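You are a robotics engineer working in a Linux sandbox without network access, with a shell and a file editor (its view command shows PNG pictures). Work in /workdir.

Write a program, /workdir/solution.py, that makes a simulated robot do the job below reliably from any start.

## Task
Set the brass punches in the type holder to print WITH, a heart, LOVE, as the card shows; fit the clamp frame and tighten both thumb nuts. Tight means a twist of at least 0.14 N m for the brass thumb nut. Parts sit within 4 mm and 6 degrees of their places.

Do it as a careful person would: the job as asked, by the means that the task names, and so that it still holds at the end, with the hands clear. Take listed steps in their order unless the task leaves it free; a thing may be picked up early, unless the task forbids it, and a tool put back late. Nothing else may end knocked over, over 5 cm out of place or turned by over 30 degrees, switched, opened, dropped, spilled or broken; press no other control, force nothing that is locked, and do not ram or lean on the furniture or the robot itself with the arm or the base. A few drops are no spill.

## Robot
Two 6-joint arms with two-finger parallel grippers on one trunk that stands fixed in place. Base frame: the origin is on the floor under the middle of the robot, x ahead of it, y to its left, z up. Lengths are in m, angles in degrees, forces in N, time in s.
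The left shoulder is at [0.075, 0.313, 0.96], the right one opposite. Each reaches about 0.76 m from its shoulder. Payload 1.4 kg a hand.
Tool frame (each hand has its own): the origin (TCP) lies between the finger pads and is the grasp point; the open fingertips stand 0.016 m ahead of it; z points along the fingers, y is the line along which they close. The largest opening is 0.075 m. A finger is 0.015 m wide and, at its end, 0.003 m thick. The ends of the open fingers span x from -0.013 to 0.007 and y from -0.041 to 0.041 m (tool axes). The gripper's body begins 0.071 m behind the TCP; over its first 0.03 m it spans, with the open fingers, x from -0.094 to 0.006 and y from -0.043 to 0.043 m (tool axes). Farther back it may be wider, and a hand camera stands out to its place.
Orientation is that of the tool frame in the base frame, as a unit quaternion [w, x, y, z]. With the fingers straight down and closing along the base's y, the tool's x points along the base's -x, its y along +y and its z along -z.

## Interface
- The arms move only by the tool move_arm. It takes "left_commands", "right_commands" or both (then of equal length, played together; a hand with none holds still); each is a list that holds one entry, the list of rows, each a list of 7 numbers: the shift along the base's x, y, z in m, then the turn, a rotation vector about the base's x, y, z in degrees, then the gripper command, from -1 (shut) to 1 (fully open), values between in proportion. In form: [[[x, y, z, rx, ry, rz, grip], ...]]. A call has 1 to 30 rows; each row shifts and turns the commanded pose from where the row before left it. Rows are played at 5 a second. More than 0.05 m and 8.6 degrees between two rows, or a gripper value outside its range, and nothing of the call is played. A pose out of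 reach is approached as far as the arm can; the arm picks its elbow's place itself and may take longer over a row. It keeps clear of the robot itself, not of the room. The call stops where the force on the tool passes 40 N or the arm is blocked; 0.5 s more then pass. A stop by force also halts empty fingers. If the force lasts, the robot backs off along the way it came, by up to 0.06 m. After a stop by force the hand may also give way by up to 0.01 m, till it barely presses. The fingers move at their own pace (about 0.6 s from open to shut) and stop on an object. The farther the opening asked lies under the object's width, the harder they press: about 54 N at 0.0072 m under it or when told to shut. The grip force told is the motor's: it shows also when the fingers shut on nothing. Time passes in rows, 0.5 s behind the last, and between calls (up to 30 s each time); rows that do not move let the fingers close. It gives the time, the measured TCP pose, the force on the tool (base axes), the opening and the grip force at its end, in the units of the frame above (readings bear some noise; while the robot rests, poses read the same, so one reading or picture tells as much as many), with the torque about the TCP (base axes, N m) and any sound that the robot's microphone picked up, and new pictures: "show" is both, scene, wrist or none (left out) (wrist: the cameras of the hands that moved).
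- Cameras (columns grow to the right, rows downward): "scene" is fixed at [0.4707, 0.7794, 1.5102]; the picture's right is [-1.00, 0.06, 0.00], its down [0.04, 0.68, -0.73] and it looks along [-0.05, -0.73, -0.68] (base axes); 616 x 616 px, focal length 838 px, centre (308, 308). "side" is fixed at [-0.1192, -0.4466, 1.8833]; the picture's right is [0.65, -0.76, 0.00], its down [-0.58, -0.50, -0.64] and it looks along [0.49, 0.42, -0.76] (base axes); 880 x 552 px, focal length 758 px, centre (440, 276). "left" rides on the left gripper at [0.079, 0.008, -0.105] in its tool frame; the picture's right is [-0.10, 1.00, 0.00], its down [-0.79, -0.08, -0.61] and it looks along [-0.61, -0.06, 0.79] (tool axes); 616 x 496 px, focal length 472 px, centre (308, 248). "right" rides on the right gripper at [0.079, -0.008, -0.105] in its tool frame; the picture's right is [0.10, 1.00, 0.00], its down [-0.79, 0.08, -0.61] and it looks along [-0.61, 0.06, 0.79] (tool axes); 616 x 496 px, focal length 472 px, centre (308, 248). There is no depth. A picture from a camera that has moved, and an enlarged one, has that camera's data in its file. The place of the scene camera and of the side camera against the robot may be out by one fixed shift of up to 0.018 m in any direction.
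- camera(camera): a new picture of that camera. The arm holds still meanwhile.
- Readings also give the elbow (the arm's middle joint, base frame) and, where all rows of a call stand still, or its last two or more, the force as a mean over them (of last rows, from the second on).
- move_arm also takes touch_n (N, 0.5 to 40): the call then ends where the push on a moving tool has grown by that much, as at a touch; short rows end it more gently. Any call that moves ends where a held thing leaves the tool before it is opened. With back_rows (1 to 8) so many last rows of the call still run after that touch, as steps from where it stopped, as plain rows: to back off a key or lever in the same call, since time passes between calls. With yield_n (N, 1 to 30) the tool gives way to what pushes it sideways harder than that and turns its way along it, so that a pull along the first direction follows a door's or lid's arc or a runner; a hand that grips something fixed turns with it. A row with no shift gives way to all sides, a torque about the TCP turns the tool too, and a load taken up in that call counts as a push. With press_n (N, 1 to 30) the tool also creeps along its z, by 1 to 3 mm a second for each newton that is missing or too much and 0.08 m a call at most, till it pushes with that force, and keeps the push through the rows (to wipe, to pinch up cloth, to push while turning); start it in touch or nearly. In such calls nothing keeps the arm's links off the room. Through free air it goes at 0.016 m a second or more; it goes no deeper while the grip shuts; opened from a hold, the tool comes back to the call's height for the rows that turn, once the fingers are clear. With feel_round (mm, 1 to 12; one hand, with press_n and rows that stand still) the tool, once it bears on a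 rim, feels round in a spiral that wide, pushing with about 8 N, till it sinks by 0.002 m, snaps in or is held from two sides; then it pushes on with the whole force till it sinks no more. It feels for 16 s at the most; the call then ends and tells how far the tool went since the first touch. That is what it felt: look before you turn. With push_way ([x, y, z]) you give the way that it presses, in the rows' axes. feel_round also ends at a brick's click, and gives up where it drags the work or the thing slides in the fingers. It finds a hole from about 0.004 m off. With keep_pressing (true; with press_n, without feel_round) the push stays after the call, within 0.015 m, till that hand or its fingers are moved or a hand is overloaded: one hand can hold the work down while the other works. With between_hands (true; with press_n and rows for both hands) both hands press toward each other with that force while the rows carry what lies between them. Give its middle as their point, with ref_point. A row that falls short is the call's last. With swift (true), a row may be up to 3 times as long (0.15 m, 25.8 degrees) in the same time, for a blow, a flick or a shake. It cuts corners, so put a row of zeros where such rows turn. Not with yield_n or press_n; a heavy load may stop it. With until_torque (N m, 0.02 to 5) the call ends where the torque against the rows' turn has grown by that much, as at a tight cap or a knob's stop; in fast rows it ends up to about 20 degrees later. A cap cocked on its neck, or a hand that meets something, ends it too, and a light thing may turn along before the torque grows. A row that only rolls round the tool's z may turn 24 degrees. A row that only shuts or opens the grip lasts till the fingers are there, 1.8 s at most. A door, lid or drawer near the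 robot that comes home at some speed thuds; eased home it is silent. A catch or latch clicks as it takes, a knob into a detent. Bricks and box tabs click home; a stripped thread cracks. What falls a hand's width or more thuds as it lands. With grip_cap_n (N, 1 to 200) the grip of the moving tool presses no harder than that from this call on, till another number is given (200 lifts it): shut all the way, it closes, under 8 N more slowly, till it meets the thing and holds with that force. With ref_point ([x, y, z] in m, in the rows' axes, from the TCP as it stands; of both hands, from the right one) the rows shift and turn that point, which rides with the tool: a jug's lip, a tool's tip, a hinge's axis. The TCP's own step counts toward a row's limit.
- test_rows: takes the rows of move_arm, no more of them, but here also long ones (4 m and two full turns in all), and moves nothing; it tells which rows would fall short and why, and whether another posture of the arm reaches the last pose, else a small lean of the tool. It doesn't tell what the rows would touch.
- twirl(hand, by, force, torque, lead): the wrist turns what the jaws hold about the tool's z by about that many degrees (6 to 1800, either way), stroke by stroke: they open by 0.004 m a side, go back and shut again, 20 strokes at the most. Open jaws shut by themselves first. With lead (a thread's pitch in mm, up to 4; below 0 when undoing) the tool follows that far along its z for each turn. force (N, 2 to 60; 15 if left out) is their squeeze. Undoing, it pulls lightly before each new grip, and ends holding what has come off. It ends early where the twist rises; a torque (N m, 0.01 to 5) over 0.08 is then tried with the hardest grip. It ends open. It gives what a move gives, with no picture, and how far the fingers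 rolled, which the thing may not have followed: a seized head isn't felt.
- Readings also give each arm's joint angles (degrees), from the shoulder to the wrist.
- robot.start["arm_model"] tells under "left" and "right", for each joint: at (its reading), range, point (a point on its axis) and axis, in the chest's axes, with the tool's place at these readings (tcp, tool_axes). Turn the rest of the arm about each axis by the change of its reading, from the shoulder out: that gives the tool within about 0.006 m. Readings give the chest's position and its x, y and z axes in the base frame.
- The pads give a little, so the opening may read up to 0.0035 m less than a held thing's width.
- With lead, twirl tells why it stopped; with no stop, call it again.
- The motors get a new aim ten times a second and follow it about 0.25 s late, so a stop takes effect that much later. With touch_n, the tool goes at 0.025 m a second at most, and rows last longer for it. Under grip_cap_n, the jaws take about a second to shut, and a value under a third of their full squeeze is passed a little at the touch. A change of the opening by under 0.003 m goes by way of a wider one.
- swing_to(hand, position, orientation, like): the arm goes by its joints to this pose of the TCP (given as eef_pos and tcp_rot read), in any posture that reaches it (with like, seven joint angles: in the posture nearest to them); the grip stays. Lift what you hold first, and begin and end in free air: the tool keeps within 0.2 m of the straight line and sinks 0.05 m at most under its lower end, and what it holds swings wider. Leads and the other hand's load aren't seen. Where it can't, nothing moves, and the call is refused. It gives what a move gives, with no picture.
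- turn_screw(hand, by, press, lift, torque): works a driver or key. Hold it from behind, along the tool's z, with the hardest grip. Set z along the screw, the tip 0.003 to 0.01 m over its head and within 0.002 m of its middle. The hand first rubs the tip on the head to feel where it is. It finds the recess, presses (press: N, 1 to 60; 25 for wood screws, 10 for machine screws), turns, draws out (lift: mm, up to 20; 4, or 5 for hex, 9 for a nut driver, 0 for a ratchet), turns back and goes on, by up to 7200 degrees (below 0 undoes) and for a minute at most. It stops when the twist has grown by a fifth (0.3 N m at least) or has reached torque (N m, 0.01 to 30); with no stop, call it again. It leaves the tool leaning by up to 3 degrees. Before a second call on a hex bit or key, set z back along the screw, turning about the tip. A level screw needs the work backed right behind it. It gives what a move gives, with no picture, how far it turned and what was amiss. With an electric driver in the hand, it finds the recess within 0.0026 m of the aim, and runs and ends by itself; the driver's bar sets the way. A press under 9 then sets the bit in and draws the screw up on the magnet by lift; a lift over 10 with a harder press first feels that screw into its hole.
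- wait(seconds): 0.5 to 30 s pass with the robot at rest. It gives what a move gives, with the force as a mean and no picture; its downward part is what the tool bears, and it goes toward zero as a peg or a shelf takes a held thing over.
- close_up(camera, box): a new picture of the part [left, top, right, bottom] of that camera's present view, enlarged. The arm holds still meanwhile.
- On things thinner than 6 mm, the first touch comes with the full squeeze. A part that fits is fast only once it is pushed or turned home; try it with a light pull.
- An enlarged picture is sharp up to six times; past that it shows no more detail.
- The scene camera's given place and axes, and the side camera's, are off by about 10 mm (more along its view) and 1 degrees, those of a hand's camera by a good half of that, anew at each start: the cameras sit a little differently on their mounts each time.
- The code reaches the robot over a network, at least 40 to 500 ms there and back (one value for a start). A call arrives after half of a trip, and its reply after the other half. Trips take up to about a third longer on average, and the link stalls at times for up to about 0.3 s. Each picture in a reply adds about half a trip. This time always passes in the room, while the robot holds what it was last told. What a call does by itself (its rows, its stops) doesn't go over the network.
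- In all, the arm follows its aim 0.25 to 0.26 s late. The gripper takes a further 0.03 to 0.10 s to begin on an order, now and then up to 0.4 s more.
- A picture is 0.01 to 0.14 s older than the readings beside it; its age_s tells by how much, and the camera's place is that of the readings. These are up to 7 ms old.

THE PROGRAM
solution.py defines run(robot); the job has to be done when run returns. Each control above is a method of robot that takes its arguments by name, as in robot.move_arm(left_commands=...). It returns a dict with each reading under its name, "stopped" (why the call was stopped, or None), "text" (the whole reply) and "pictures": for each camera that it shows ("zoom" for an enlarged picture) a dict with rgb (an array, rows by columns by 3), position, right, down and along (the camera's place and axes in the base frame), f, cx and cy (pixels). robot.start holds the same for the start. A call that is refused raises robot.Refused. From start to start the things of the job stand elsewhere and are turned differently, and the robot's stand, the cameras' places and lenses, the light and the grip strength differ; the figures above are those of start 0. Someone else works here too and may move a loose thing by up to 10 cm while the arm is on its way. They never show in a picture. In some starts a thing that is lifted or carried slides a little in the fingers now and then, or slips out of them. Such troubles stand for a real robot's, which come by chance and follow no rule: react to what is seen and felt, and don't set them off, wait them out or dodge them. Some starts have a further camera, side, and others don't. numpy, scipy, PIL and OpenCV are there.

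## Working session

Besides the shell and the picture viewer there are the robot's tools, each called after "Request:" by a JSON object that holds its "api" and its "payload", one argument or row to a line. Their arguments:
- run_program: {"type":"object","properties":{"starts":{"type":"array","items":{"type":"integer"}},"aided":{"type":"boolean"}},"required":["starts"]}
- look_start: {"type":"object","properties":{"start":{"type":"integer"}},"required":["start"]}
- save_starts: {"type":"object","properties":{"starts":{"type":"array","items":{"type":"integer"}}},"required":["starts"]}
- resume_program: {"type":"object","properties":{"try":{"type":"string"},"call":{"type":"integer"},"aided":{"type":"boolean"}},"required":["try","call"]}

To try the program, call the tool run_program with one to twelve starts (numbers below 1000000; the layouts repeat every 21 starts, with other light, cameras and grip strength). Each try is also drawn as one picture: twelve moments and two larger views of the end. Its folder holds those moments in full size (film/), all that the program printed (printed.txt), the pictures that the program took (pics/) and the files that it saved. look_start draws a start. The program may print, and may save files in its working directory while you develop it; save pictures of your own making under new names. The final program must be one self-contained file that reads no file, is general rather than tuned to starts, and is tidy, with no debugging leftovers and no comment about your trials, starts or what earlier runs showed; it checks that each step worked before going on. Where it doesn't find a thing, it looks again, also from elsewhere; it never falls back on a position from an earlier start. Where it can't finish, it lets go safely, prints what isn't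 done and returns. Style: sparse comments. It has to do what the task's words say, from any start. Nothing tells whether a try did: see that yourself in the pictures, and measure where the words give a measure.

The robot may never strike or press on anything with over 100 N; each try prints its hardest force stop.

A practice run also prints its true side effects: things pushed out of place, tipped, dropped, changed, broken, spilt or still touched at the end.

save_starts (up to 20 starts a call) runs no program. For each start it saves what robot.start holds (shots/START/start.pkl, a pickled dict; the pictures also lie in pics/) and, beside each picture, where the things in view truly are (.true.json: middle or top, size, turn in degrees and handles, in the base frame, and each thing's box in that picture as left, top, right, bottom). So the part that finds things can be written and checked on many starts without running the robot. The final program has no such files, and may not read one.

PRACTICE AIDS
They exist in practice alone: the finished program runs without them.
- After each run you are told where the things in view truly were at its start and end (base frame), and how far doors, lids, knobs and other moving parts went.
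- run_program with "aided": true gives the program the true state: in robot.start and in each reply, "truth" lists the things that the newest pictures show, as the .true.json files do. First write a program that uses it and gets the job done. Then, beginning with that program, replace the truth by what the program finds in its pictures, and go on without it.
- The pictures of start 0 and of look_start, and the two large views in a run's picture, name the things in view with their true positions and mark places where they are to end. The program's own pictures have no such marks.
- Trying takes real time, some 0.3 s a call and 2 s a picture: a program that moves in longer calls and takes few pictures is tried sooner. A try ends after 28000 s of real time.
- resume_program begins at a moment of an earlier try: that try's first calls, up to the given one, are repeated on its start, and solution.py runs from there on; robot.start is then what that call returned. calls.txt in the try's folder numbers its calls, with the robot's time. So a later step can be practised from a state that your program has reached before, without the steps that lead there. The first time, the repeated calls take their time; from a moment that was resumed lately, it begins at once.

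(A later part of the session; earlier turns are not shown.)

```bash
cd /workdir && cat src/h_job.py
```

```text
# ---------------------------------------------------------------- the job

SNUG, TIGHT, PATIENCE = 0.17, 0.22, 1200
NUT_GRIP, THREAD_START, PITCH = tips_at(0, 0, 3, 0), 27.5, 1.0
SWINGS = [shift(x) @ about(0.011 * Z, turn(Y, angle)) for angle, x in grid([0, -10, 10, -22, 22], [0, -0.002, 0.002])]
ASIDE = np.r_[np.zeros((2, 2)), circle(0, 1, 0, 6)[[0, 3, 1, 4, 2, 5], :2]] * MM
FACE, HOLES = 0.024 * Z, A([-STUD * X, STUD * X]) * MM
ON_STUD = A([0.003, 0.003, 0.002, 0.02, 0.02, 0.02])
HUNG = [shift(z=z) @ pose(R=rot(lean)) for z, lean in
        ((0.007, 4 * Y), (0.007, -4 * Y), (0.015, 0 * X), (0.011, 28 * X), (0.011, -28 * X))]


def seated(seat, goal):
    off = abs(apply(seat, FACE) - apply(goal, FACE))
    return (off < A([4, 1.8, 2.8]) * MM).all() and norm(rotvec(seat @ inv(goal))) < 12


class Job:
    def __init__(self, robot):
        self.robot, self.world = robot, World(robot)
        self.map, self.planner, self.right = self.world.map, Planner(self.world), self.world.arms["right"]
        self.row, self.nuts, self.misplaced, self.origin = [], {}, set(), None
        self.twists, self.misses = collections.Counter(), collections.Counter()

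    def loose(self, shape):
        """The loose things that are, or may be, of a shape; the likeliest first."""
        known = self.world.get(shape)
        if known or shape.radius > 0.03:
            return [known] * bool(known)
        maybe = [t for t in self.map.things if t.shape is shape or (shape.glyph and t.shape.glyph and not t.named)]
        return sorted(maybe, key=lambda t: abs(width_of(t.shape) - width_of(shape)) + 0.0005 * t.moves)

    def find(self, shape):
        for _ in range(2):
            if not self.loose(shape):
                self.world.survey(lambda: self.loose(shape))
        if not self.loose(shape):
            raise Trouble("a part is nowhere to be seen")
        return self.loose(shape)[0]

    def look(self, arm, thing):
        """Measures a thing afresh with a hand's camera; gives the view, or None if it does not show there."""
        if thing not in self.map.things:
            return None
        self.map.loosen(thing, [0.002, 0.002, 0.0003, 0, 0, 0.0005 / thing.shape.radius])
        view = self.world.scan(arm.side, thing.middle, 0.05)
        return view if thing in view.seen else None

    def look_again(self, arm, thing):
        """Looks from higher up, and for a thing that does not show there, all round."""
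        arm.travel(arm.within_reach([shift(z=0.05) @ arm.pose], 1)[0])
        view = self.look(arm, thing)
        if not view:
            self.map.remove(thing)
            self.world.scan(arm.side)
        return view

    def check_hold(self, arm, view):
        """Measures how the held thing sits in the fingers; tells whether it could."""
        tool, down = self.world.aim(view).hand.T, -self.origin.release[2, :3]
        slid = [tool @ swing @ arm.in_hand @ pose(sag * MM * down) for swing in SWINGS for sag in range(0, 16, 3)]
        for freedom in (PINCHED, LOOSE):
            T = self.world.measure(view, arm.held, slid, freedom, tool[:3, :3])
            if T is not None:
                arm.in_hand = inv(tool) @ T
                return True
        return False

    # ------------------------------------------------------------ picking up and setting down

    def approach(self, thing, plan):
        """Looks at a thing from close above and brings the fingers down to it; tells whether they got there."""
        arm, grasp = plan.arm, plan.grasp
        back, failure = shift(z=-HOVER * (1 if small(thing) else 1.5)), (thing, arm, grasp.kind)
        self.planner.failures[failure] += 0.02
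        arm.asked = plan.spread if small(thing) else 0.075
        arm.travel(thing.T @ grasp.pick @ back)
        if not self.look(arm, thing):
            self.planner.failures[failure] += 0.4
            self.look_again(arm, thing)
            return False
        goal, arm.asked = thing.T @ grasp.pick, plan.spread
        off = between(arm.pose, goal @ back)
        if norm(off[:3]) > 0.008 or norm(off[3:]) > 0.1 or arm.reach(goal) < -3 or np.isinf(
                self.planner.crowding(thing, goal, grasp.width, plan.spread, 0.0005)):
            return False
        leeway = 1 + 1.5 * arm.stretch(goal)
        if arm.go(goal @ shift(z=-0.028), within=1.5 * leeway) and arm.go(goal, within=leeway * A([0.8, 1, 0.7])):
            return True
        self.planner.failures[failure] += 0.5
        arm.go(goal @ back)
        return False

    def take(self, thing, plan):
        arm, grasp = plan.arm, plan.grasp
        if not self.approach(thing, plan):
            return False
        if thing.shape is STRAY_FRAME:
            arm.push(-0.0015 * Z)
        arm.grip(0)
        if not max(0.003, grasp.width - 0.006) < arm.opening < grasp.width + 0.009:
            self.planner.failures[thing, arm, grasp.kind] += 0.5
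            arm.grip(plan.spread)
            arm.go(arm.pose @ shift(z=-HOVER))
            return False
        self.map.remove(thing)
        self.misplaced.discard(thing)
        self.origin = plan._replace(release=arm.pose @ inv(grasp.hold))
        arm.held, arm.in_hand, arm.least = thing, inv(grasp.hold), max(0.002, grasp.width - 0.0075)
        arm.push(0.028 * Z, step=0.007)
        arm.ahead = STILL
        return True

    def nudge(self, thing, plan):
        arm = plan.arm
        if self.approach(thing, plan):
            thing.moves += 1
            arm.go(plan.release @ arm.pose, 0.008)
            self.map.put(thing, pose(0.8 * place(plan.release)) @ thing.T, 0.008)
            arm.go(arm.pose @ shift(z=-HOVER))
            if not self.look(arm, thing):
                self.look_again(arm, thing)

    def let_go(self, arm, gap=0.01):
        thing, arm.held = arm.held, None
        thing.T = arm.pose @ arm.in_hand
        arm.grip(min(0.075, arm.opening + 0.002 + gap))
        arm.go(arm.pose @ shift(z=-HOVER), step=0.008)
        return thing

    def set_down(self, plan, floor=TABLE):
        arm, thing = plan.arm, plan.arm.held
        arm.travel(shift(z=0.035) @ plan.release @ plan.grasp.hold)
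        view = self.world.scan(arm.side, apply(plan.release, thing.shape.middle), 0.05)
        self.check_hold(arm, view)
        tools = [plan.release @ inv(arm.in_hand), plan.release @ plan.grasp.hold]
        tools = [grounded(thing.shape, tool @ arm.in_hand, floor - 0.0003) @ inv(arm.in_hand) for tool in tools]
        tool = tools[int(np.isinf(strain(arm, shift(z=0.002) @ tools[0])))]
        if arm.go(shift(z=0.01) @ tool, within=3) or arm.force[2] < 10:
            arm.go(tool, 0.004, (3, 3, 1), 2)
        T = self.let_go(arm).T
        if thing.shape.kind is HOLDER:
            thing.floor = TABLE
        self.map.put(thing, flat(*T[:2, 3], heading(T[:3, 0]), floor) if tilt(T) < 45 else T)
        self.look(arm, thing)

    def put_back(self):
        corners = apply(self.origin.release, self.origin.arm.held.shape.corners)
        self.set_down(self.origin, max(TABLE, corners[:, 2].min()))

    def shuttle(self, thing):
        """Brings a small thing a step nearer to being fitted; if it is hemmed in, a neighbour goes first."""
        spares = [shape for name, shape in PUNCHES.items() if name not in ROW]
        others = [t for t in self.map.things if small(t) and t is not thing and t.moves < 6
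                  and not (t.named and t.shape in spares) and norm(t.middle - thing.middle) < 0.16]
        for each in [thing] + sorted(others, key=lambda t: norm(t.middle - thing.middle) + 0.1 * t.moves):
            plan = each.moves < 9 and self.planner.shuttle(each)
            if plan:
                if self.take(each, plan):
                    each.moves += 1
                    self.set_down(plan)
                return
            plan = each is thing and thing.moves < 9 and tilt(thing.T) > 20 and self.planner.nudge(thing)
            if plan:
                return self.nudge(thing, plan)
        raise Trouble("a part cannot be taken where it lies")

    def fetch(self, thing):
        """Takes a small thing as it is needed for fitting, or works toward that; tells whether it is in the hand."""
        ready = tilt(thing.T) < 14 and (thing.named or thing.shape is NUT)
        plans = self.planner.holds(self.right, thing, fitting_grasps(thing.shape)) if ready else []
        if plans and plans[0].cost < 1 + 0.2 * max(0, thing.moves - 1):
            return self.take(thing, plans[0])
        self.shuttle(thing)
        return False

    # ------------------------------------------------------------ the steps

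    def bring_holder(self, holder):
        planner = self.planner
        loose, (crowded,) = planner.in_the_way(planner.bench.T[None])
        if crowded.any():
            return self.shuttle(loose[crowded.argmax()])
        plan = planner.transfer(holder, planner.bench.T)
        if not plan:
            raise Trouble("the holder cannot be brought within reach")
        if self.take(holder, plan):
            self.set_down(plan)

    def read_seat(self, view, holder, punch):
        """Where a punch of the row sits as a view shows it, or None if it is not seated there."""
        T, goal = self.world.measure(self.world.aim(view), punch), self.world.fitted[punch]
        if T is None or not seated(inv(holder.T) @ T, goal):
            return None
        face = view.on_plane(view.project(apply(T, FACE)), apply(punch.T, FACE)[2])
        return shift(apply(inv(holder.T), face)[0] - goal[0, 3]) @ goal

    def sight(self, arm, holder):
        """Measures the holder, the end of its row and the held part in one view; tells whether the holder is there."""
        view = self.look(arm, holder)
        if view:
            self.check_hold(arm, view)
            for punch in self.row[-1:] * (holder.shape is HOLDER):
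                seat = self.read_seat(view, holder, punch)
                if seat is not None:
                    self.world.fitted[punch] = seat
        return bool(view)

    @staticmethod
    def seat(arm, holder, goal, rim, tries):
        """Lowers the held part past a rim onto a pose in the holder; if it lands on the rim, it is tried beside."""
        height = lambda: (inv(holder.T) @ arm.pose @ arm.in_hand - goal)[2, 3]
        for aside in tries:
            arm.go(holder.T @ shift(*aside, rim + 0.002) @ goal @ inv(arm.in_hand), 0.005, (0.6, 0.45, 1.3))
            for _ in range(2):
                arm.push(-(height() + 0.0005) * Z)
                if height() < 0.0015 or arm.force[2] > 6:
                    break
            if height() < 0.45 * rim:
                return True
        return False

    def set_punch(self, punch, holder):
        arm, fitted, width = self.right, self.world.fitted, width_of(punch.shape)
        flip = turn(Z, 0 if arm.in_hand[0, 0] > 0 else 180)
        at = lambda x, up=0.0: shift(x, 0, POCKET_FLOOR * MM + up) @ flip

        def tool(back, up):
            end = fitted[self.row[-1]][0, 3] - width_of(self.row[-1].shape) / 2 if self.row else POCKET_END * MM
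            return holder.T @ at(end - width / 2 - back, up) @ inv(arm.in_hand)

        for viewpoint in ((0.005, 0.034), (0.025, 0.04), (-0.012, 0.055)):
            arm.travel(tool(*viewpoint))
            if not self.sight(arm, holder):
                continue
            if arm.reach(tool(0, 0)) < -2 or tilt(tool(0, 0)) < 160:
                break
            arm.go(tool(0.005, 0.028), within=1.5)
            arm.go(tool(0.004, 0.009), within=2)
            self.sight(arm, holder)
            goal = at(self.close_row(arm, holder) - 0.0014 if self.row else PACKED[0] - 0.003)
            if self.seat(arm, holder, goal, 0.0056, ASIDE[:, ::-1] * (0.4, 1)):
                self.let_go(arm, 0.008)
                return self.confirm_punch(punch, holder, goal)
            arm.go(tool(0.005, 0.034))
        self.put_back()

    def close_row(self, arm, holder):
        """Shoves the row together with the held punch; gives the place at which that then stands."""
        along = lambda: (inv(holder.T) @ arm.pose @ arm.in_hand)[0, 3]
        arm.push((np.clip(PACKED[len(self.row)] - along(), 0.002, 0.012) + 0.008) * holder.T[:3, 0], step=0.002)
        for punch, x in zip(self.row, PACKED):
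            self.world.fitted[punch][0, 3] = x
        return along()

    def confirm_punch(self, punch, holder, goal):
        """Adds a punch to the row if it shows seated; if not, it counts as loose again."""
        arm, fitted = self.right, self.world.fitted
        fitted[punch] = goal
        for _ in range(2):
            view = self.look(arm, holder)
            seat = view and self.read_seat(view, holder, punch)
            if seat is not None:
                fitted[punch] = seat
                return self.row.append(punch)
            arm.travel(shift(z=0.02) @ arm.pose)
        self.map.put(punch, holder.T @ fitted.pop(punch))
        if not self.look(arm, punch):
            self.look_again(arm, punch)

    def check_row(self, holder):
        """Reads the whole row over; from a punch that is amiss on, it has to be set anew."""
        world, found = self.world, set()
        for x, y, z in ((-4, 0, 70), (-10, 0, 70), (-15, 0, 70), (0, 6, 85), (10, -6, 60), (-8, 3, 55), (20, 0, 65)):
            next_up = max(world.fitted[punch][0, 3] for punch in self.row if punch not in found)
            self.right.travel(holder.T @ shift(next_up) @ tips_at(x, y, z, 180))
            view = self.look(self.right, holder)
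            found |= {punch for punch in self.row if view and punch not in found and view.inside(punch.middle, 50)
                      and self.read_seat(view, holder, punch) is not None}
            if len(found) == len(ROW):
                holder.shape = world.base = SET_HOLDER
                return world.fitted.clear()
        if not view:
            return self.look_again(self.right, holder)
        while any(punch not in found for punch in self.row):
            punch = self.row.pop()
            self.map.put(punch, holder.T @ world.fitted.pop(punch))
            self.misplaced.add(punch)
        world.scan("right")

    def fit_frame(self, frame, holder):
        seat = shift(z=FRAME_SEAT * MM)
        plan = self.planner.transfer(frame, holder.T @ shift(z=0.004) @ seat)
        if not plan:
            raise Trouble("the frame cannot be brought onto the holder")
        if not self.take(frame, plan):
            return
        arm = plan.arm
        tool = lambda up: holder.T @ shift(z=up) @ seat @ inv(arm.in_hand)
        for height in (0.04, 0.055, 0.034):
            arm.travel(tool(height))
            if not self.sight(arm, holder):
                continue
            arm.go(tool(0.026), within=1.5)
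            self.sight(arm, holder)
            arm.go(tool(0.0205), within=(1.2, 0.7, 1.5))
            if self.seat(arm, holder, shift(z=0.007) @ seat, 0.007, ASIDE * (1.6, 0.7)):
                arm.push(-(arm.pose - tool(0.001))[2, 3] * Z)
                self.let_go(arm, 0.012)
                return self.confirm_frame(arm, frame, holder)
            arm.go(tool(0.035))
        self.put_back()

    def read_frame(self, arm, frame, holder):
        """The frame's pose on the holder, or None, and how far its holes are from their seats."""
        view = self.look(arm, holder) or self.world.view(arm.side)
        frame.T = holder.T @ shift(z=FRAME_SEAT * MM)
        for freedom in (ROCKING, LOOSE):
            T = self.world.measure(view, frame, frame.T @ HUNG, freedom, holder.T[:3, :3])
            if T is not None:
                return T, abs(apply(T, HOLES) - apply(frame.T, HOLES)).max(0)
        return None, Z

    def confirm_frame(self, arm, frame, holder):
        """Accepts the frame if it shows seated; one that hangs on the studs is pressed down by its bars first."""
        T, off = self.read_frame(arm, frame, holder)
        if norm(off) > 0.005 > norm(off[:2]):
            arm, above = self.right, holder.T @ tips_at(0, 0, 58, 180)
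            arm.asked = 0.03
            arm.travel(above)
            arm.go(holder.T @ tips_at(0, 0, NUT_SEAT + 1, 180), 0.004, tries=1)
            arm.go(above)
            arm.grip(0.075)
            T, off = self.read_frame(arm, frame, holder)
        if norm(off) < 0.005:
            holder.shape = self.world.base = CLAMPED_HOLDER
        elif T is not None:
            frame.shape, frame.floor = STRAY_FRAME, None
            self.map.put(frame, T)

    # ------------------------------------------------------------ the nuts

    def stroke(self, holder, stud, height):
        """A nut's poses along the longest turn that the hand can give it on a stud."""
        at = lambda angles: holder.T @ shift(stud * MM, 0, height * MM) @ turn(Z, -angles)
        angles = np.arange(0, 720, 3)
        tools = at(angles) @ NUT_GRIP
        free = np.minimum(self.right.reach(tools), self.right.reach(tools @ shift(z=-HOVER))) > 5
        free &= self.world.room_for_hand(tools, 0.034) > -0.005
        best = max(np.split(angles, np.flatnonzero(~free)), key=len)[1:]
        if len(best) < 15:
            raise Trouble("there is no room to turn a nut")
        best = np.linspace(best[0], best[-1], len(best) // 4 + 2)
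        return pose(np.outer(best[0] - best, Z) * PITCH * MM / 360) @ at(best)

    def mount(self, nut, stud):
        self.map.remove(nut)
        self.nuts[stud], self.twists[stud], self.misses[stud] = nut, 0, 0
        self.world.fitted[nut] = shift(stud * MM, 0, THREAD_START * MM)

    def free_studs(self):
        return [stud for stud in (STUD, -STUD) if stud not in self.nuts]

    def check_stud(self, holder, stud):
        """Looks whether a nut has fallen onto a stud: upright it may stay, upside down it has to come off."""
        arm, world = self.right, self.world
        arm.travel(self.stroke(holder, stud, THREAD_START)[0] @ NUT_GRIP @ shift(z=-HOVER))
        view = world.aim(self.look(arm, holder) or world.view(arm.side))
        at = holder.T @ shift(stud * MM)
        nut = next((t for t in self.map.things if small(t) and norm((t.middle - place(at))[:2]) < 0.012), None)
        poses = at @ shift(z=THREAD_START * MM), at @ shift(z=(NUT_SEAT + 11) * MM) @ turn(X, 180)
        fit = either_way_up(view, best_of(refit(view, NUT, [T], 0.008, nut, ON_STUD) for T in poses), nut)
        if believable(fit) and norm((fit.middle - place(at))[:2]) < 0.005:
            self.map.remove(nut)
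            nut = Thing(NUT, fit.T)
            if tilt(fit.T) < 15:
                return self.mount(nut, stud)
            world.record(view, nut, fit)
            self.misplaced.add(nut)

    def start_nut(self, nut, holder, stud):
        """Sets the held nut on a stud and turns it, till a light pull shows that the thread has it."""
        arm = self.right

        def poses(up):
            way = self.stroke(holder, stud, THREAD_START + up) @ turn(Z, heading((NUT_GRIP @ arm.in_hand)[:3, 0]))
            return way[int(skip * len(way)):]

        for skip, spread in ((0.45, 1.8), (0.25, 3.0), (0.6, 2.4)):
            arm.travel(poses(24)[0] @ inv(arm.in_hand))
            if not self.sight(arm, holder) or tilt(arm.in_hand) < 165:
                continue
            arm.go(poses(9)[0] @ inv(arm.in_hand), within=1.5)
            self.sight(arm, holder)
            self.seat(arm, holder, inv(holder.T) @ poses(-1)[0], 0.0035, ASIDE * spread)
            arm.follow(poses(-2)[1:] @ inv(arm.in_hand), until_torque=TIGHT)
            low = arm.pose
            arm.follow([shift(z=0.007) @ low], 0.003)
            if (arm.pose - low)[2, 3] / MM + arm.force[2] / 2 < -0.5:
                arm.follow([low], 0.003)
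                self.let_go(arm, 0.012)
                return self.mount(nut, stud)
            arm.go(shift(z=0.02) @ low)
        self.put_back()
        self.check_stud(holder, stud)

    def sight_nut(self, holder, stud):
        """Measures a nut on its stud, and by it the holder if too little of that shows; tells whether it is there."""
        world, nut = self.world, self.nuts[stud]
        self.map.loosen(holder, [0.002, 0.002, 0, 0, 0, 0.01])
        view = world.view("right")
        seen = world.track(view, holder)
        fit = refit(world.aim(view), NUT, [nut.T], 0.008, nut, ON_STUD)
        if fit.support < 0.55:
            return False
        off = place(fit.T) - place(nut.T)
        if not seen:
            holder.T = shift(*off[:2]) @ holder.T
        world.fitted[nut][2, 3] = np.clip(world.fitted[nut][2, 3] + off[2], NUT_SEAT * MM, STUD_TOP * MM)
        return True

    def turn_nut(self, holder, stud):
        """Gives a nut one stroke: briskly while it runs down, and once it bears, slowly till it is tight."""
        arm, snug = self.right, self.twists[stud] > 0
        tools = lambda: np.array_split(self.stroke(holder, stud, NUT_SEAT) @ NUT_GRIP, 1 + 2 * snug)[int(snug)]
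        arm.asked = 0.034
        arm.travel(tools()[0] @ shift(z=-HOVER))
        if not self.sight_nut(holder, stud):
            self.misses[stud] += 1
            self.look_again(arm, holder)
            if self.misses[stud] > 2:
                del self.world.fitted[self.nuts.pop(stud)]
            return
        way, stopped = tools(), None
        if arm.go(way[0] @ shift(z=-0.02), within=2) and arm.go(way[0], within=(0.8, 1.2, 1.2), tries=3):
            arm.grip(0)
            if abs(arm.opening - 0.021) < 0.003:
                reply = arm.follow(way[1:], spin=2 if snug else 13, until_torque=TIGHT if snug else SNUG)
                self.misses[stud], stopped = 0, reply["stopped"]
            arm.grip(0.034)
        arm.go(arm.pose @ shift(z=-HOVER))
        bears = stopped and "torque" in stopped and self.world.fitted[self.nuts[stud]][2, 3] < (NUT_SEAT + 3.5) * MM
        self.twists[stud] = self.twists[stud] + 1 if bears else 0

    def step(self):
        """Does the next thing that is needed; tells whether there was any."""
        world, planner = self.world, self.planner
        holder = self.find(HOLDER)
        off_bench = lambda: not (planner.bench and holder.floor) or gap_between(HOLDER, holder.T, planner.bench.T) > 0.015
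        misplaced = [t for t in self.map.things if t in self.misplaced]
        if off_bench():
            if not world.clamped:
                self.find(FRAME)
            planner.choose_bench()
        if off_bench():
            self.bring_holder(holder)
        elif misplaced:
            self.shuttle(max(misplaced, key=lambda t: t.middle[1]))
        elif len(self.row) < len(ROW):
            punch = self.find(PUNCHES[ROW[len(self.row)]])
            if self.fetch(punch):
                self.set_punch(punch, holder)
        elif holder.shape is HOLDER:
            self.check_row(holder)
        elif not world.clamped:
            self.fit_frame(self.find(FRAME), holder)
        elif len(self.nuts) < 2:
            nut = self.find(NUT)
            if self.fetch(nut):
                self.start_nut(nut, holder, self.free_studs()[0])
        elif min(self.twists[stud] for stud in self.nuts) < 3:
            self.turn_nut(holder, min(self.nuts, key=lambda stud: self.twists[stud]))
        else:
            return False
        return True

    def recover(self, arm):
        """Frees a hand after a mishap: what it still holds goes back, what it lost is looked for."""
        if arm.opening > arm.least:
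            return self.put_back()
        thing, arm.held, holder = arm.held, None, self.world.holder
        arm.go(arm.within_reach([shift(z=0.04) @ arm.pose], 1)[0])
        arm.grip(0.075)
        over_holder = holder and holder.distance(place(arm.pose) * [1, 1, 0] + TABLE * Z) < 0.02
        if over_holder and thing.shape.kind is FRAME:
            self.confirm_frame(arm, thing, holder)
        self.world.scan(arm.side)
        if over_holder and thing.shape is NUT and self.world.clamped:
            for stud in self.free_studs():
                self.check_stud(holder, stud)

    def begin(self):
        for arm in self.world.arms.values():
            self.world.calibrate(arm)
        views = self.world.survey()
        if not self.world.complete():
            views += self.world.survey(self.world.complete)
        self.world.chart_table(views)

    def work(self):
        troubles, surveyed, steps = 0, 0, collections.defaultdict(list)
        while True:
            times = steps[len(self.row), self.world.base, len(self.nuts)]
            times.append(self.world.clock)
            if len(times) > (90 if len(self.nuts) == 2 else 40) or times[-1] - times[0] > PATIENCE:
                raise Trouble("too many tries came to nothing")
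            try:
                for arm in self.world.arms.values():
                    if arm.held:
                        self.recover(arm)
                if surveyed < troubles:
                    surveyed = troubles
                    self.world.survey()
                if not self.step():
                    return
            except Slipped:
                pass
            except (Trouble, self.robot.Refused):
                troubles += 1
                if troubles > 3:
                    raise

    def undone(self):
        punches = ["the punches " + " ".join(ROW[len(self.row):])] * (len(self.row) < len(ROW))
        loose = 2 - sum(self.twists[stud] > 0 for stud in self.nuts)
        return punches + ["the clamp frame"] * (not self.world.clamped) + ["%d of the nuts" % loose] * (loose > 0)

    def withdraw(self):
        for arm in self.world.arms.values():
            with contextlib.suppress(Trouble, self.robot.Refused):
                if arm.held:
                    self.recover(arm)
            with contextlib.suppress(Trouble, self.robot.Refused):
                if arm.held:
                    self.let_go(arm)
                arm.travel(arm.home)


def run(robot):
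    job = Job(robot)
    try:
        job.begin()
        job.work()
    except (Trouble, robot.Refused) as trouble:
        print("Stopped: %s." % trouble)
    job.withdraw()
    print("Not done: %s." % ", ".join(job.undone()) if job.undone() else "The type is set and both nuts are tight.")
```

```bash
cd /workdir && cat src/c_view.py src/f_world.py
```

```text
# ---------------------------------------------------------------- pictures

def sample(image, uv, border=cv2.BORDER_REPLICATE):
    uv = uv.astype(np.float32)
    return cv2.remap(image, uv[..., 0], uv[..., 1], cv2.INTER_LINEAR, borderMode=border)


def blur(image, sigma):
    return cv2.GaussianBlur(image, (0, 0), sigma)


def ramp(value, low, high):
    return np.clip((value - low) / (high - low), 0, 1)


def table_white(rgb):
    pixels = rgb[::3, ::3].reshape(-1, 3).astype(np.float32)
    pale = pixels[np.ptp(pixels, axis=1) <= np.maximum(0.35 * pixels.max(1), np.ptp(pixels, axis=1).min())]
    return np.median(pale[pale.sum(1) >= np.percentile(pale.sum(1), 85)], 0) + 1


def camera_of(picture):
    u, _, vt = np.linalg.svd(np.c_[picture["right"], picture["down"], picture["along"]])
    return pose(picture["position"], u @ vt)


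class Thing:
    def __init__(self, shape, T, floor=TABLE):
        self.shape, self.T, self.floor, self.named, self.moves = shape, T, floor, False, 0

    @property
    def middle(self):
        return apply(self.T, self.shape.middle)

    def distance(self, P):
        return self.shape.distance(apply(inv(self.T), P))


class Lens:
    """A camera's pose and optics, and the known things that may stand in its way."""

    def __init__(self, picture):
        self.camera, self.hand, self.things = camera_of(picture), None, []
        self.f, self.centre = picture["f"], A([picture["cx"], picture["cy"]]) - 0.5
        self.size = A(np.shape(picture["rgb"])[1::-1])

    @property
    def eye(self):
        return place(self.camera)

    def project(self, P):
        d = (P - self.eye) @ self.camera[:3, :3]
        return self.centre + self.f * d[..., :2] / np.maximum(d[..., 2:], 1e-3)

    def on_plane(self, uv, z):
        ray = np.concatenate([(uv - self.centre) / self.f, np.ones(uv.shape[:-1] + (1,))], -1) @ self.camera[:3, :3].T
        return self.eye + ray * (z - self.eye[2]) / np.minimum(ray[..., 2:], -1e-3)

    def scale(self, p):
        return self.f / norm(p - self.eye, axis=-1)

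    def inside(self, P, border=3):
        uv = self.project(P)
        return ((uv > border) & (uv < self.size - 1 - border)).all(-1)

    def shows(self, P, but=None):
        seen = self.inside(P)
        for thing in self.things + [self.hand] * bool(self.hand):
            gap = norm(np.cross(unit(P - self.eye), thing.middle - self.eye), axis=-1).min(initial=1)
            if thing is not but and gap < thing.shape.radius:
                back = inv(thing.T)
                margin = 8e-4 if thing is self.hand else -3e-4
                seen &= ~thing.shape.hides(apply(back, P), apply(back, self.eye), margin)
        return seen

    def share(self, thing):
        """How much of a thing is in sight; a letter that shows whole counts for most of its punch."""
        P, _, letter = thing.shape.edges(apply(inv(thing.T), self.eye))
        seen = self.shows(apply(thing.T, P), thing)
        return max(seen.mean(), 0.8 * seen[letter].sum() / max(letter.sum(), 1))


class View(Lens):
    def __init__(self, picture, white):
        super().__init__(picture)
        smooth = blur(np.asarray(picture["rgb"], np.float32), 0.7)
        self.lab = cv2.cvtColor(smooth / 255, cv2.COLOR_RGB2Lab)
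        r, g, b = np.moveaxis(smooth / np.float32(white) + 0.02, 2, 0)
        strength, hue = 1 - b / r, (g - b) / np.maximum(r - b, 0.02)
        self.light = (r + g) / 2
        self.brass = np.maximum(ramp(strength, 0.36, 0.5) * ramp(hue, 0.52, 0.6),
                                ramp(strength, 0.74, 0.82) * ramp(hue, 0.38, 0.46))
        self.wood = ramp((1.8 * r - 3 * g + 1.2 * b) / r, 0.1, 0.2) * ramp(strength, 0.12, 0.2)
        self.plain = ramp(abs(strength), 0.25, 0.18) * ramp(self.light, 0.5, 0.62)
        self.steel = ramp(strength, 0.2, 0.12) * ramp(self.light, 0.7, 0.55)
        self.mask = np.ones_like(self.light)

    def outline(self, things, margin=0):
        image = np.zeros_like(self.light)
        for corners in (apply(thing.T, solid) for thing in things for solid in thing.shape.solids):
            cv2.fillConvexPoly(image, cv2.convexHull(np.int32(np.clip(self.project(corners), -9e3, 9e3))), 1)
        return cv2.dilate(image, np.ones((2 * margin + 1,) * 2))

    def brass_spots(self, known=()):
        """Places where brass shows that none of the known things accounts for, the largest first."""
        rest = self.brass * self.mask * (1 - self.outline(known, int(0.003 * self.f / (self.eye[2] - TABLE))))
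        found = cv2.morphologyEx((rest > 0.6).astype(np.uint8), cv2.MORPH_OPEN, np.ones((2, 2)))
        _, _, stats, middles = cv2.connectedComponentsWithStats(found)
        spots = self.on_plane(middles[1:], TABLE + 0.012)
        areas = stats[1:, 4] / self.scale(spots) ** 2
        near = (abs(spots[:, 0] - 0.5) < 0.32) & (abs(spots[:, 1]) < 0.65)
        return [spots[k] for k in np.argsort(-areas) if near[k] and 50e-6 < areas[k] < 4000e-6]


def search(view, guesses, centre, radius, cell):
    """Slides each (shape, pose) over the level plane round the centre; gives (score, shape, pose), best first."""
    half = int(1.5 * max(shape.radius for shape, _ in guesses) / cell) + 2
    free = int(radius / cell)
    steps = np.arange(-half - free, half + free + 1) * cell
    uv = view.project(centre + np.dstack([*np.meshgrid(steps, steps), np.zeros((len(steps),) * 2)]))
    softness = max(0.3, 0.5 * cell * view.scale(centre))
    lab = blur(sample(blur(view.lab, softness), uv), 0.6)
    gx, gy = np.gradient(lab, axis=1), np.gradient(lab, axis=0)
    field = np.dstack([(gx * gx - gy * gy).sum(2), (2 * gx * gy).sum(2)]) / ((gx * gx + gy * gy).sum(2)[..., None] + 5)
    valid = sample(view.mask, uv, cv2.BORDER_CONSTANT)[..., None]
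    tint = sample(blur(getattr(view, guesses[0][0].colour), softness), uv) - 0.5
    image = np.float32(np.dstack([blur(field * valid, 0.7), tint]) * valid)
    cells = lambda P: (view.on_plane(view.project(P), centre[2]) - centre)[:, :2] / cell + half
    results = []
    for shape, T in guesses:
        eye = apply(inv(T), view.eye)
        P, pieces, _ = shape.edges(eye, letter=False)
        at = cells(apply(T, P))
        d = cells(apply(T, P + pieces)) - at
        template = np.zeros((2 * half + 1,) * 2 + (3,), np.float32)
        u, v = np.clip(at.round().astype(int), 0, 2 * half).T
        across = np.c_[d[:, 1] ** 2 - d[:, 0] ** 2, -2 * d[:, 0] * d[:, 1], 0 * u]
        np.add.at(template, (v, u), across / (norm(d, axis=1)[:, None] + 1e-9))
        template[..., 2] = shape.coat(eye, lambda P: cells(apply(T, P)), template.shape[:2]) * cell / shape.grain
        match = cv2.matchTemplate(image, template, cv2.TM_CCORR)
        _, score, _, (u, v) = cv2.minMaxLoc(match)
        results.append((score * cell, shape, shift((u - free) * cell, (v - free) * cell) @ T))
    return sorted(results, key=lambda r: -r[0])


def nearest_edges(view, uv, across, pale_left, reach):
    """For each point, the offset in pixels to the likeliest edge across it, and how clear that edge is."""
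    steps = np.arange(-reach - 2, reach + 3)
    along = across[:, ::-1] * [-1, 1]
    profile = sum(sample(view.lab, uv[:, None] + steps[:, None] * across[:, None] + k * along[:, None])
                  for k in (-1.5, 0, 1.5)) / 3
    change = (profile[:, 2:] - profile[:, :-2]) / 2
    size = norm(change, axis=2) * ~(pale_left[:, None] & (change[..., 0] < 0))
    before, peak, after = size[:, :-2], size[:, 1:-1], size[:, 2:]
    merit = (peak >= before) * (peak > after) * peak / (peak + 2.5) * np.exp(-(steps[2:-2] / (0.85 * reach)) ** 2)
    best = np.arange(len(uv)), merit.argmax(1)
    a, b, c = before[best], peak[best], after[best]
    offset = steps[2:-2][best[1]] + np.clip(0.5 * (a - c) / np.minimum(a - 2 * b + c, -1e-6), -0.5, 0.5)
    return offset, (merit[best] > 0) * b * b / (b * b + 1.5 ** 2)


FREE = np.repeat([0.05, 0.6], 3)


class Fit(Thing):
    """A shape fitted to the edges in a view, with the measures of how well it fits."""

    def __init__(self, view, shape, T, reach=0.002, but=None, letter=True, freedom=FREE, axes=np.eye(3)):
        super().__init__(shape, T)
        self.support = self.length = self.share = self.tint = self.letter = self.score = 0.0
        scale = view.scale(self.middle)
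        first = max(4.0, reach * scale)
        tether = np.kron(np.eye(2), axes) / freedom
        prior, trust = tether @ tether.T, shape.trust / (0.7 + 900 / scale) ** 2
        damping = np.diag(trust * np.repeat([1e4, 30], 3))
        for pixels in np.geomspace(first, 3, 3 + int(np.log2(first))).round().astype(int):
            P, pieces, pale_left = shape.edges(apply(inv(self.T), view.eye), letter)
            seen = view.shows(apply(self.T, P), but)
            if seen.sum() < 15:
                return
            P, pieces, pale_left = P[seen], pieces[seen], pale_left[seen]
            uv = view.project(apply(self.T, P))
            d = view.project(apply(self.T, P + pieces)) - uv
            across = unit(d[:, ::-1] * [1, -1])
            offset, clear = nearest_edges(view, uv, across, pale_left, pixels)
            aim = uv + offset[:, None] * across
            for _ in range(3):
                points = apply(self.T, P)
                miss = ((aim - view.project(points)) * across).sum(1)
                c = (points - view.eye) @ view.camera[:3, :3]
                pull = np.c_[across, -(across * c[:, :2]).sum(1) / c[:, 2]] * view.f / c[:, 2:] @ view.camera[:3, :3].T
                J = np.c_[pull, np.cross(points - place(self.T), pull)]
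                weight = trust * clear / (1 + (miss / max(0.7, 0.2 * pixels)) ** 2) ** 2
                normal = J.T @ (J * weight[:, None])
                force = J.T @ (weight * miss) + prior @ between(self.T, T)
                self.T = nudged(self.T, np.linalg.solve(normal + prior + damping, force))
        hit, lengths = clear * (abs(miss) < 1 + shape.rough * scale), norm(d, axis=1) / scale
        self.length, self.share = hit @ lengths, seen.mean()
        self.support = self.length / lengths.sum()
        self.score = (hit - 0.35) @ lengths
        sight = self.middle - view.eye
        depth = np.r_[sight * min(0.015, 0.0008 * norm(sight) / shape.radius), 0, 0, 0]
        self.covariance = inv(normal + np.diag([1e2] * 3 + [4] * 3)) + np.outer(depth, depth)
        if shape.colour:
            self.weigh_colour(view, but, letter)

    def weigh_colour(self, view, but, letter):
        eye = apply(inv(self.T), view.eye)
        if letter and self.shape.faces(eye):
            self.letter = read_letter(view, self, but)[0]
        coat = self.shape.coat(eye, lambda P: view.project(apply(self.T, P)), view.mask.shape) * view.mask
        agreement = coat * (getattr(view, self.shape.colour) - 0.5)
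        self.tint = 0.5 + min([agreement[part].mean() for part in (coat > 0, coat < 0) if part.any()], default=-0.5)
        self.score += agreement.sum() / view.scale(self.middle) ** 2 / self.shape.grain + 0.15 * self.letter ** 3


def read_letter(view, thing, but=None, slack=(0, 0)):
    """Correlation of a punch's face, as seen, with its letter, and the pose within the slack that gives it."""
    cell, shape = 3e-4, thing.shape
    half = A([width_of(shape) / 2 / cell - 1, 0.0082 / cell]).astype(int)
    face = lambda a, b: np.dstack(np.meshgrid(np.arange(-a, a + 1) * cell, np.arange(-b, b + 1) * cell, 0.024))
    seen = np.float32(sample(view.light, view.project(apply(thing.T, face(*half + slack)))))
    P = face(*half)
    letter = np.zeros(P.shape[:2], np.float32)
    cv2.fillPoly(letter, [np.int32(16 * (g * MM / cell + half)) for g in shape.glyph], 1, shift=4)
    sight = P - apply(inv(thing.T), view.eye)
    use = (abs((P - sight * 0.002 / sight[..., 2:])[..., :2]) < (half + [0, 2]) * cell).all(-1) | (letter > 0)
    use &= view.shows(apply(thing.T, P.reshape(-1, 3)), but).reshape(use.shape)
    if use.mean() < 0.4:
        return 0.0, thing.T
    letter = blur(letter, max(1.0, 1 / (cell * view.scale(thing.middle))))
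    match = cv2.matchTemplate(seen, letter, cv2.TM_CCOEFF_NORMED, mask=np.float32(use))
    _, best, _, at = cv2.minMaxLoc(np.nan_to_num(match, posinf=0))
    return best, thing.T @ shift(*(A(at) - slack) * cell)


def by_letter(view, shape, T, but):
    return [read_letter(view, Thing(shape, T), but, (14, 8))[1]] if shape.faces(apply(inv(T), view.eye)) else []


def resting(shape, R, at):
    """The shape, so turned, with its lowest corner on the table and its middle over a place."""
    return pose([*(at - R @ shape.middle)[:2], TABLE - (shape.corners @ R.T)[:, 2].min()], R)


def punch_guesses(at, tilts, turns):
    return [(PUNCHES[k], resting(PUNCHES[k], rot(yaw * Z) @ rot(t), at))
            for k in "ILTHNW" for t in tilts for yaw in range(0, turns, 10)]


def best_of(fits):
    return max(fits, key=lambda f: f.score)


def polished(view, fit, but=None):
    if fit.letter < 0.7 or fit.support > 0.8:
        return fit
    rocked = [fit.T @ shift(z=0.024) @ turn(axis, 9) @ shift(z=-0.024) for axis in (X, -X, Y, -Y)]
    return best_of([fit] + [Fit(view, fit.shape, T, but=but) for T in rocked])


def name_punch(view, fit):
    """Tries the letters, and so the widths, on a fitted punch."""
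    if fit.shape.faces(apply(inv(fit.T), view.eye)):
        options = [(*read_letter(view, Thing(shape, fit.T @ turn(Z, flip)), slack=(14, 5)), shape)
                   for shape in PUNCHES.values() for flip in (0, 180)]
    else:
        options = [(-abs(width_of(shape) - width_of(fit.shape)), fit.T, shape) for shape in PUNCHES.values()]
    options.sort(key=lambda o: -o[0])
    return polished(view, best_of(Fit(view, shape, T, 0.0012) for _, T, shape in options[:5]))


def believable(fit):
    return (fit.letter > 0.85 and fit.support > 0.45) or (fit.support > 0.62 and fit.tint > 0.7 and fit.share > 0.6)


def either_way_up(view, fit, but=None):
    """A nut's fit, or that turned over; it counts as upside down only if its collar shows clearly."""
    over = Fit(view, NUT, fit.T @ about(0.0065 * Z, turn(X, 180)), but=but)
    return max(fit, over, key=lambda f: f.score - 0.012 * (tilt(f.T) > 135))


def find_nut(view, at, radius):
    """A nut that lies flat or, if that shows clearly better, stands on edge."""
    on_edge = [rot(yaw * Z) @ rot(90 * X) for yaw in range(0, 360, 15)]
    found = [search(view, [(NUT, resting(NUT, R, at)) for R in turns], at, radius, MM) for turns in ([np.eye(3)], on_edge)]
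    lying, standing = (either_way_up(view, Fit(view, NUT, results[0][2])) for results in found)
    return standing if standing.support > 0.75 and standing.score > lying.score else lying


def recognise(view, at, radius=0.02):
    """The nut or punch that shows best near a place."""
    best = find_nut(view, at, radius)
    stages = (([0 * X], 180), ([90 * Y, 104 * X, 32 * X, 32 * Y], 360),
              ([23 * (X + Y), 23 * (X - Y), 60 * X, 60 * Y, 180 * X], 360))
    for tilts, turns in stages:
        if believable(best) and best.support > 0.62 and (best.shape is NUT or best.letter > 0.88 or tilt(best.T) > 75):
< truncated lines 298-409 >
...lean in ((25, 0), (5, 5), (15, -10), (35, 15), (-10, 0), (20, 25)):
            arm.travel(self.lookout(arm, inward * azimuth, 0.33, lean))
            picture = self.robot.camera(camera=arm.side)["pictures"][arm.side]
            brightest = np.maximum(brightest, np.asarray(picture["rgb"]))
            self.white[arm.side] = table_white(brightest)
            view = View(dict(picture, rgb=brightest), self.white[arm.side])
            view.camera = arm.given_mount
            fits.append(find_fingers(view, round(arm.opening / MM, 1)))
            if len(fits) > 1 and fits[-1].support > 0.93:
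                break
        arm.mount = inv(best_of(fits).T) @ arm.given_mount

    def lookout(self, arm, azimuth, radius, lean, height=0.97):
        return tool_at(SHOULDER[arm.side] * [1, 1, 0] + rot(azimuth * Z) @ [radius, 0, height], azimuth, lean)

    def record(self, view, thing, fit):
        thing.named |= fit.letter > 0.85
        if thing.shape is NUT:
            fit.T = fit.T @ turn(Z, heading((inv(fit.T) @ thing.T)[:3, 0]))
        self.map.observe(view, thing, fit)
        board, holder = self.get(BOARD), self.holder
        floors = [TABLE]
        if small(thing) and holder and holder.distance(place(thing.T) * [1, 1, 0] + (TABLE + 0.004) * Z) < 0:
            floors = [TABLE + POCKET_FLOOR * MM] * (thing.shape is not NUT)
        elif small(thing) and (not board or board.distance(thing.middle * [1, 1, 0] + TABLE * Z) < 0.01):
            floors = []
        if not small(thing) and thing.floor:
            self.map.settle(thing, thing.floor, np.inf)
        elif floors:
            self.map.settle(thing, floors[0])
        for twin in [t for t in self.map.things if small(t) and small(thing) and t is not thing]:
            if thing.distance(twin.middle) < 0 and twin.distance(thing.middle) < 0:
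                self.map.remove(twin)
        if thing.shape is FRAME:
            self.rest = Thing(REST, thing.T @ shift(z=-0.012))
        self.aim(view)

    def track(self, view, thing, least=0.0):
        """Fits a known thing again near its place; tells whether it is there."""
        if thing not in self.map.things:
            return False
        radius = np.clip(2.5 * self.map.doubt(view, thing) + 0.005, 0.008, 0.06)
        spin = 2 if not small(thing) else 8
        poses = [about(thing.middle, turn(Z, k * spin)) @ thing.T for k in (0, 1, -1, 2, -2)]
        freedom = np.repeat([0.05, 0.2], 3) if small(thing) else self.map.freedom(view, thing.T, thing.floor)
        fit = refit(view, thing.shape, poses, radius, thing, freedom)
        if small(thing):
            fit = (either_way_up if thing.shape is NUT else polished)(view, fit, thing)
            facing = thing.shape.faces(apply(inv(fit.T), view.eye)) and fit.letter
            good = believable(fit) and (not facing or fit.letter > 0.85)
        else:
            good = fit.support > max(least, LARGE[thing.shape.kind][2] - 0.05) and fit.share > 0.1
        if good:
            self.record(view, thing, fit)
        return good

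    def measure(self, view, thing, nudges=(), freedom=LOOSE, axes=np.eye(3)):
        """The pose of a held or fitted part as the view shows it, or None."""
        fits = []
        for T in by_letter(view, thing.shape, thing.T, thing) + [thing.T, *nudges]:
            fits.append(Fit(view, thing.shape, T, but=thing, freedom=freedom, axes=axes))
            if fits[-1].support > 0.68 + 0.07 * small(thing) and (fits[-1].letter > 0.9 or not thing.shape.glyph):
                break
        fit = best_of(fits)
        surprise = 0.12 * (gap_between(thing.shape, fit.T, thing.T) > 0.004)
        return fit.T if fit.support > surprise + (0.4 if fit.letter > 0.85 else 0.55) else None

    def seek_missing(self, view):
        for shape in [BOARD, FRAME] * (not self.clamped) + [self.base] + [CARD] * (view.name != "scene"):
            if not self.get(shape.kind):
                self.seek_large(view, shape)
        for shape in [HOLDER] * (self.base is HOLDER) + [STRAY_FRAME] * (not self.clamped):
            if self.surveys and view.name != "scene" and not self.get(shape.kind):
                self.seek_large(view, shape, astray=True)

    def seek_large(self, view, shape, astray=False):
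        height, yaws, support, tint = ASTRAY[shape] if astray else LARGE[shape.kind]
        floor = None if astray else TABLE + height
        leans = [0 * X] + [-14 * X, 14 * X, -6 * Y, 6 * Y] * astray
        turned = lambda p: [flat(*p[:2], yaw, TABLE + height) @ pose(R=rot(lean)) for yaw in yaws for lean in leans]
        lookalikes = {HOLDER: [FRAME, BOARD], FRAME: [HOLDER] * astray}.get(shape.kind, [])
        mask, view.mask = view.mask, view.mask * (1 - view.outline(filter(None, map(self.get, lookalikes))))
        areas = [(A([0.55, 0]), 0.42)]
        if shape is CARD:
            middles = grid(np.arange(0.45, 0.76, 0.08), np.arange(-0.56, 0.6, 0.08), [TABLE + 0.05])
            found = [search(view, [(shape, T) for T in turned(p)[::2]], p, 0.045, 0.004)[0]
                     for p in middles[view.inside(middles, 30) & (view.scale(middles) > 1100)]]
            areas = [(place(T), 0.025) for _, _, T in sorted(found, key=lambda f: -f[0])[:2]]
        fits = [refit(view, shape, turned(p), radius, None, self.map.freedom(view, turned(p)[0], floor))
                for p, radius in areas]
        view.mask = mask
        fits = [fit for fit in fits if fit.support > support and fit.tint > tint and fit.share > 0.6]
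        if fits:
            self.record(view, self.get(shape.kind) or Thing(shape, best_of(fits).T, floor), best_of(fits))

    def study(self, view, wanted):
        """Accounts for the punches and nuts in a close view; gives those that are seen."""
        visible = [t for t in self.map.things if small(t) and wanted(t.middle) and view.share(t) > 0.6]
        seen = [t for t in sorted(visible, key=lambda t: norm(t.middle - view.eye)) if self.track(view, t)]
        missing, tried = [t for t in visible if t not in seen], []
        while True:
            view.things = [t for t in view.things if t not in missing]
            spots = [p for p in view.brass_spots(self.brassy(view.things)) if wanted(p) and
                     view.inside(p, 0.016 * view.scale(p)) and all(norm(p - q) > 0.006 for q in tried)]
            if not spots:
                break
            tried.append(spots[0])
            mask = view.mask
            view.mask = mask * (1 - view.outline(self.brassy(view.things)))
            fit = recognise(view, spots[0])
            view.mask = mask
            if not believable(fit) or abs(fit.middle[2] - TABLE - 0.02) > 0.06:
                self.dull[view.name].append(spots[0])
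                continue
            thing = (fit.letter > 0.85 and self.get(fit.shape)) or self.kin(view, fit, seen)
            missing = [t for t in missing if t is not thing]
            if thing.shape is not fit.shape:
                self.map.remove(thing)
                thing.shape, thing.named = fit.shape, False
            self.record(view, thing, fit)
            seen.append(thing)
        for thing in missing:
            if view.share(thing) > 0.85 and self.gone(view, thing):
                self.map.remove(thing)
        self.aim(view)
        return seen

    def kin(self, view, fit, seen):
        """The known thing that a fit most likely stands for, or else a new one."""
        alike = [t for t in self.map.things if t not in seen and small(t) and (t.shape is NUT) == (fit.shape is NUT)
                 and not (t.named and fit.letter > 0.85)
                 and norm(t.middle - fit.middle) < 0.015 + 2 * self.map.doubt(view, t)]
        return min(alike, key=lambda t: norm(t.middle - fit.middle), default=Thing(fit.shape, fit.T))

    def gone(self, view, thing):
        return thing in self.map.things and self.map.doubt(view, thing) < 0.008 and self.colour_on(view, thing) < 0.25

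    def brassy(self, things):
        rows = [Thing(FULL_ROW, t.T) for t in things if t.shape is self.base is not HOLDER]
        return rows + [t for t in things if small(t) or t.shape is CARD]

    @staticmethod
    def colour_on(view, thing):
        area = view.outline([thing]) * view.mask
        return (getattr(view, thing.shape.colour) * area).sum() / (area.sum() + 1)

    def scan(self, camera, focus=None, radius=0.06):
        """Brings the map up to date with what a camera shows, round a focus or everywhere."""
        view = self.view(camera)
        wanted = lambda p: focus is None or norm((p - focus)[:2]) < radius
        large = [t for t in map(self.get, LARGE) if t and (focus is None or t.distance(focus) < radius)
                 and view.share(t) > (0.12 if focus is not None and norm(t.middle - focus) < 0.01 else 0.25)]
        view.seen = [t for t in large if self.track(view, t, 0.76)]
        if focus is None:
            self.seek_missing(view)
        if focus is not None:
            close = [t for t in self.map.things if small(t) and wanted(t.middle) and view.share(t) > 0.6]
            view.seen += [t for t in close if view.scale(t.middle) > 2200 and self.track(view, t)]
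        zoomed = []
        while len(zoomed) < 12:
            doubtful = [t.middle for t in self.map.things if small(t) and t not in view.seen and view.share(t) > 0.7
                        and (focus is not None or self.colour_on(view, t) < 0.25 or self.map.doubt(view, t) > 0.006)]
            strange = [p for p in view.brass_spots(self.brassy(view.things)) if view.inside(p, 0.014 * view.scale(p))
                       and sum(norm(p - q) < 0.02 for q in self.dull[camera]) < 2 + self.surveys]
            places = [p for p in doubtful + strange if wanted(p) and view.scale(p) > 500 + 400 * (camera != "scene")
                      and all(norm(view.project(p) - q) > 0.025 * view.scale(p) for q in zoomed)]
            if not places:
                break
            zoomed.append(view.project(places[0]))
            view.seen += self.study(self.view(camera, view, places[0], 0.06), wanted)
            self.aim(view)
        for thing in (t for t in large if t not in view.seen):
            if self.track(view, thing):
                view.seen.append(thing)
            elif view.share(thing) > 0.7 and thing.shape in (self.base, FRAME):
                self.seek_large(view, thing.shape)
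        return view

    def survey(self, done=lambda: False):
        """Looks the table over with every camera, each time from slightly other places."""
        rng, views = np.random.default_rng(self.surveys), []
        for arm in self.arms.values():
            arm.travel(arm.home)
        views.append(self.scan("scene"))
        for side, inward in (("left", -1), ("right", 1)):
            for azimuth, radius, lean in LOOKOUTS:
                if done():
                    return views
                jitter = rng.uniform(-1, 1, 3) * [14, 0.03, 6] * (self.surveys > 0)
                self.arms[side].travel(self.lookout(self.arms[side], *A([inward * azimuth, radius, lean]) + jitter))
                views.append(self.scan(side))
        self.surveys += 1
        return views

    def brink(self, views, axis, across):
        """Where the table's top begins along x or y: at the last long step to a lighter shade before its things."""
        steps = min(t.middle[axis] for t in self.things) + np.arange(-0.2, 0.012, 0.002)
        P = np.dstack([*np.meshgrid(steps, across), np.full((len(across), len(steps)), TABLE)])[..., [axis, 1 - axis, 2]]
        rise, count = 0, 10
        for view in (self.aim(view) for view in views if view.name in self.arms):
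            clear = sample(view.mask * (1 - view.outline(self.things, 5)), view.project(P), cv2.BORDER_CONSTANT) > 0.99
            shade, clear = sample(np.log(view.light), view.project(P)), clear[:, 2:] & clear[:, :-2]
            rise += (np.clip(shade[:, 2:] - shade[:, :-2], 0, 0.1) * clear).sum(0)
            count += clear.sum(0)
        return steps[1:-1][rise / count > 0.035].max(initial=steps[0]) - 0.002

    def chart_table(self, views):
        """Maps the bare table: its edges, and the things on it that are no part of the job."""
        cells = np.dstack([*np.meshgrid(*(CORNER[k] + CELL * np.arange(CELLS[1 - k]) for k in (0, 1))),
                           np.full(CELLS, TABLE)])
        votes, weights = np.zeros((2, *CELLS), np.float32)
        for view in map(self.aim, views):
            clear = view.mask * (1 - view.outline(self.things, int(0.006 * view.f / (view.eye[2] - TABLE))))
            weight = sample(clear, view.project(cells), cv2.BORDER_CONSTANT) * (view.scale(cells) / 1000) ** 2
            votes += weight * sample(view.plain, view.project(cells))
            weights += weight
        bare = cv2.morphologyEx(np.uint8(votes > 0.45 * weights), cv2.MORPH_OPEN, np.ones((3, 3)))
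        for thing in self.things:
            bare |= thing.distance(cells * [1, 1, 0] + thing.middle[2] * Z) < (0.014 if small(thing) else 0.024)
        _, labels, stats, _ = cv2.connectedComponentsWithStats(bare)
        table = np.zeros(CELLS, np.uint8)
        cv2.fillConvexPoly(table, cv2.convexHull(cv2.findNonZero(np.uint8(labels == 1 + stats[1:, 4].argmax()))), 1)
        front = self.brink(views, 0, np.arange(-0.25, 0.35, 0.005))
        end = self.brink(views, 1, front + np.arange(0.015, 0.15, 0.003))
        inland = CELL * cv2.distanceTransform(np.pad(table, 1), cv2.DIST_L2, 5)[1:-1, 1:-1]
        self.to_edge = np.clip((cells[..., :2] - [front, end]).min(-1), 0, inland)
        clutter = cv2.morphologyEx(np.uint8((bare == 0) & (weights > 0) & (self.to_edge > 0.015)), cv2.MORPH_OPEN,
                                   np.ones((2, 2)))
        self.to_clutter = CELL * (cv2.distanceTransform(1 - clutter, cv2.DIST_L2, 5) - 1)

    @staticmethod
    def lookup(chart, P):
        i, j = np.moveaxis(((P[..., :2] - CORNER) / CELL).round().astype(int), -1, 0)
        return chart[np.clip(j, 0, CELLS[0] - 1), np.clip(i, 0, CELLS[1] - 1)]

    def room(self, P, but=(), limit=0.03):
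        """The distance from each point to the nearest thing, up to a limit."""
        room, low, high = np.full(P.shape[:-1], limit), P.reshape(-1, 3).min(0), P.reshape(-1, 3).max(0)
        for thing in self.things:
            middle, radius = thing.middle, thing.shape.radius + limit
            if thing not in but and norm(middle - np.clip(middle, low, high)) < radius:
                near = np.square(P - middle).sum(-1) < radius ** 2
                room[near] = np.minimum(room[near], thing.distance(P[near]) - 0.012 * (thing.shape is CARD))
        return room

    def room_for_hand(self, poses, opening, held=None, in_hand=None):
        skin = gripper(round(opening / MM)).skin
        if held:
            skin = np.r_[skin, apply(in_hand, held.shape.dots[0][::4])]
        P = apply(poses, skin)
        return np.minimum(self.room(P), P[..., 2] - TABLE).min(-1)
```

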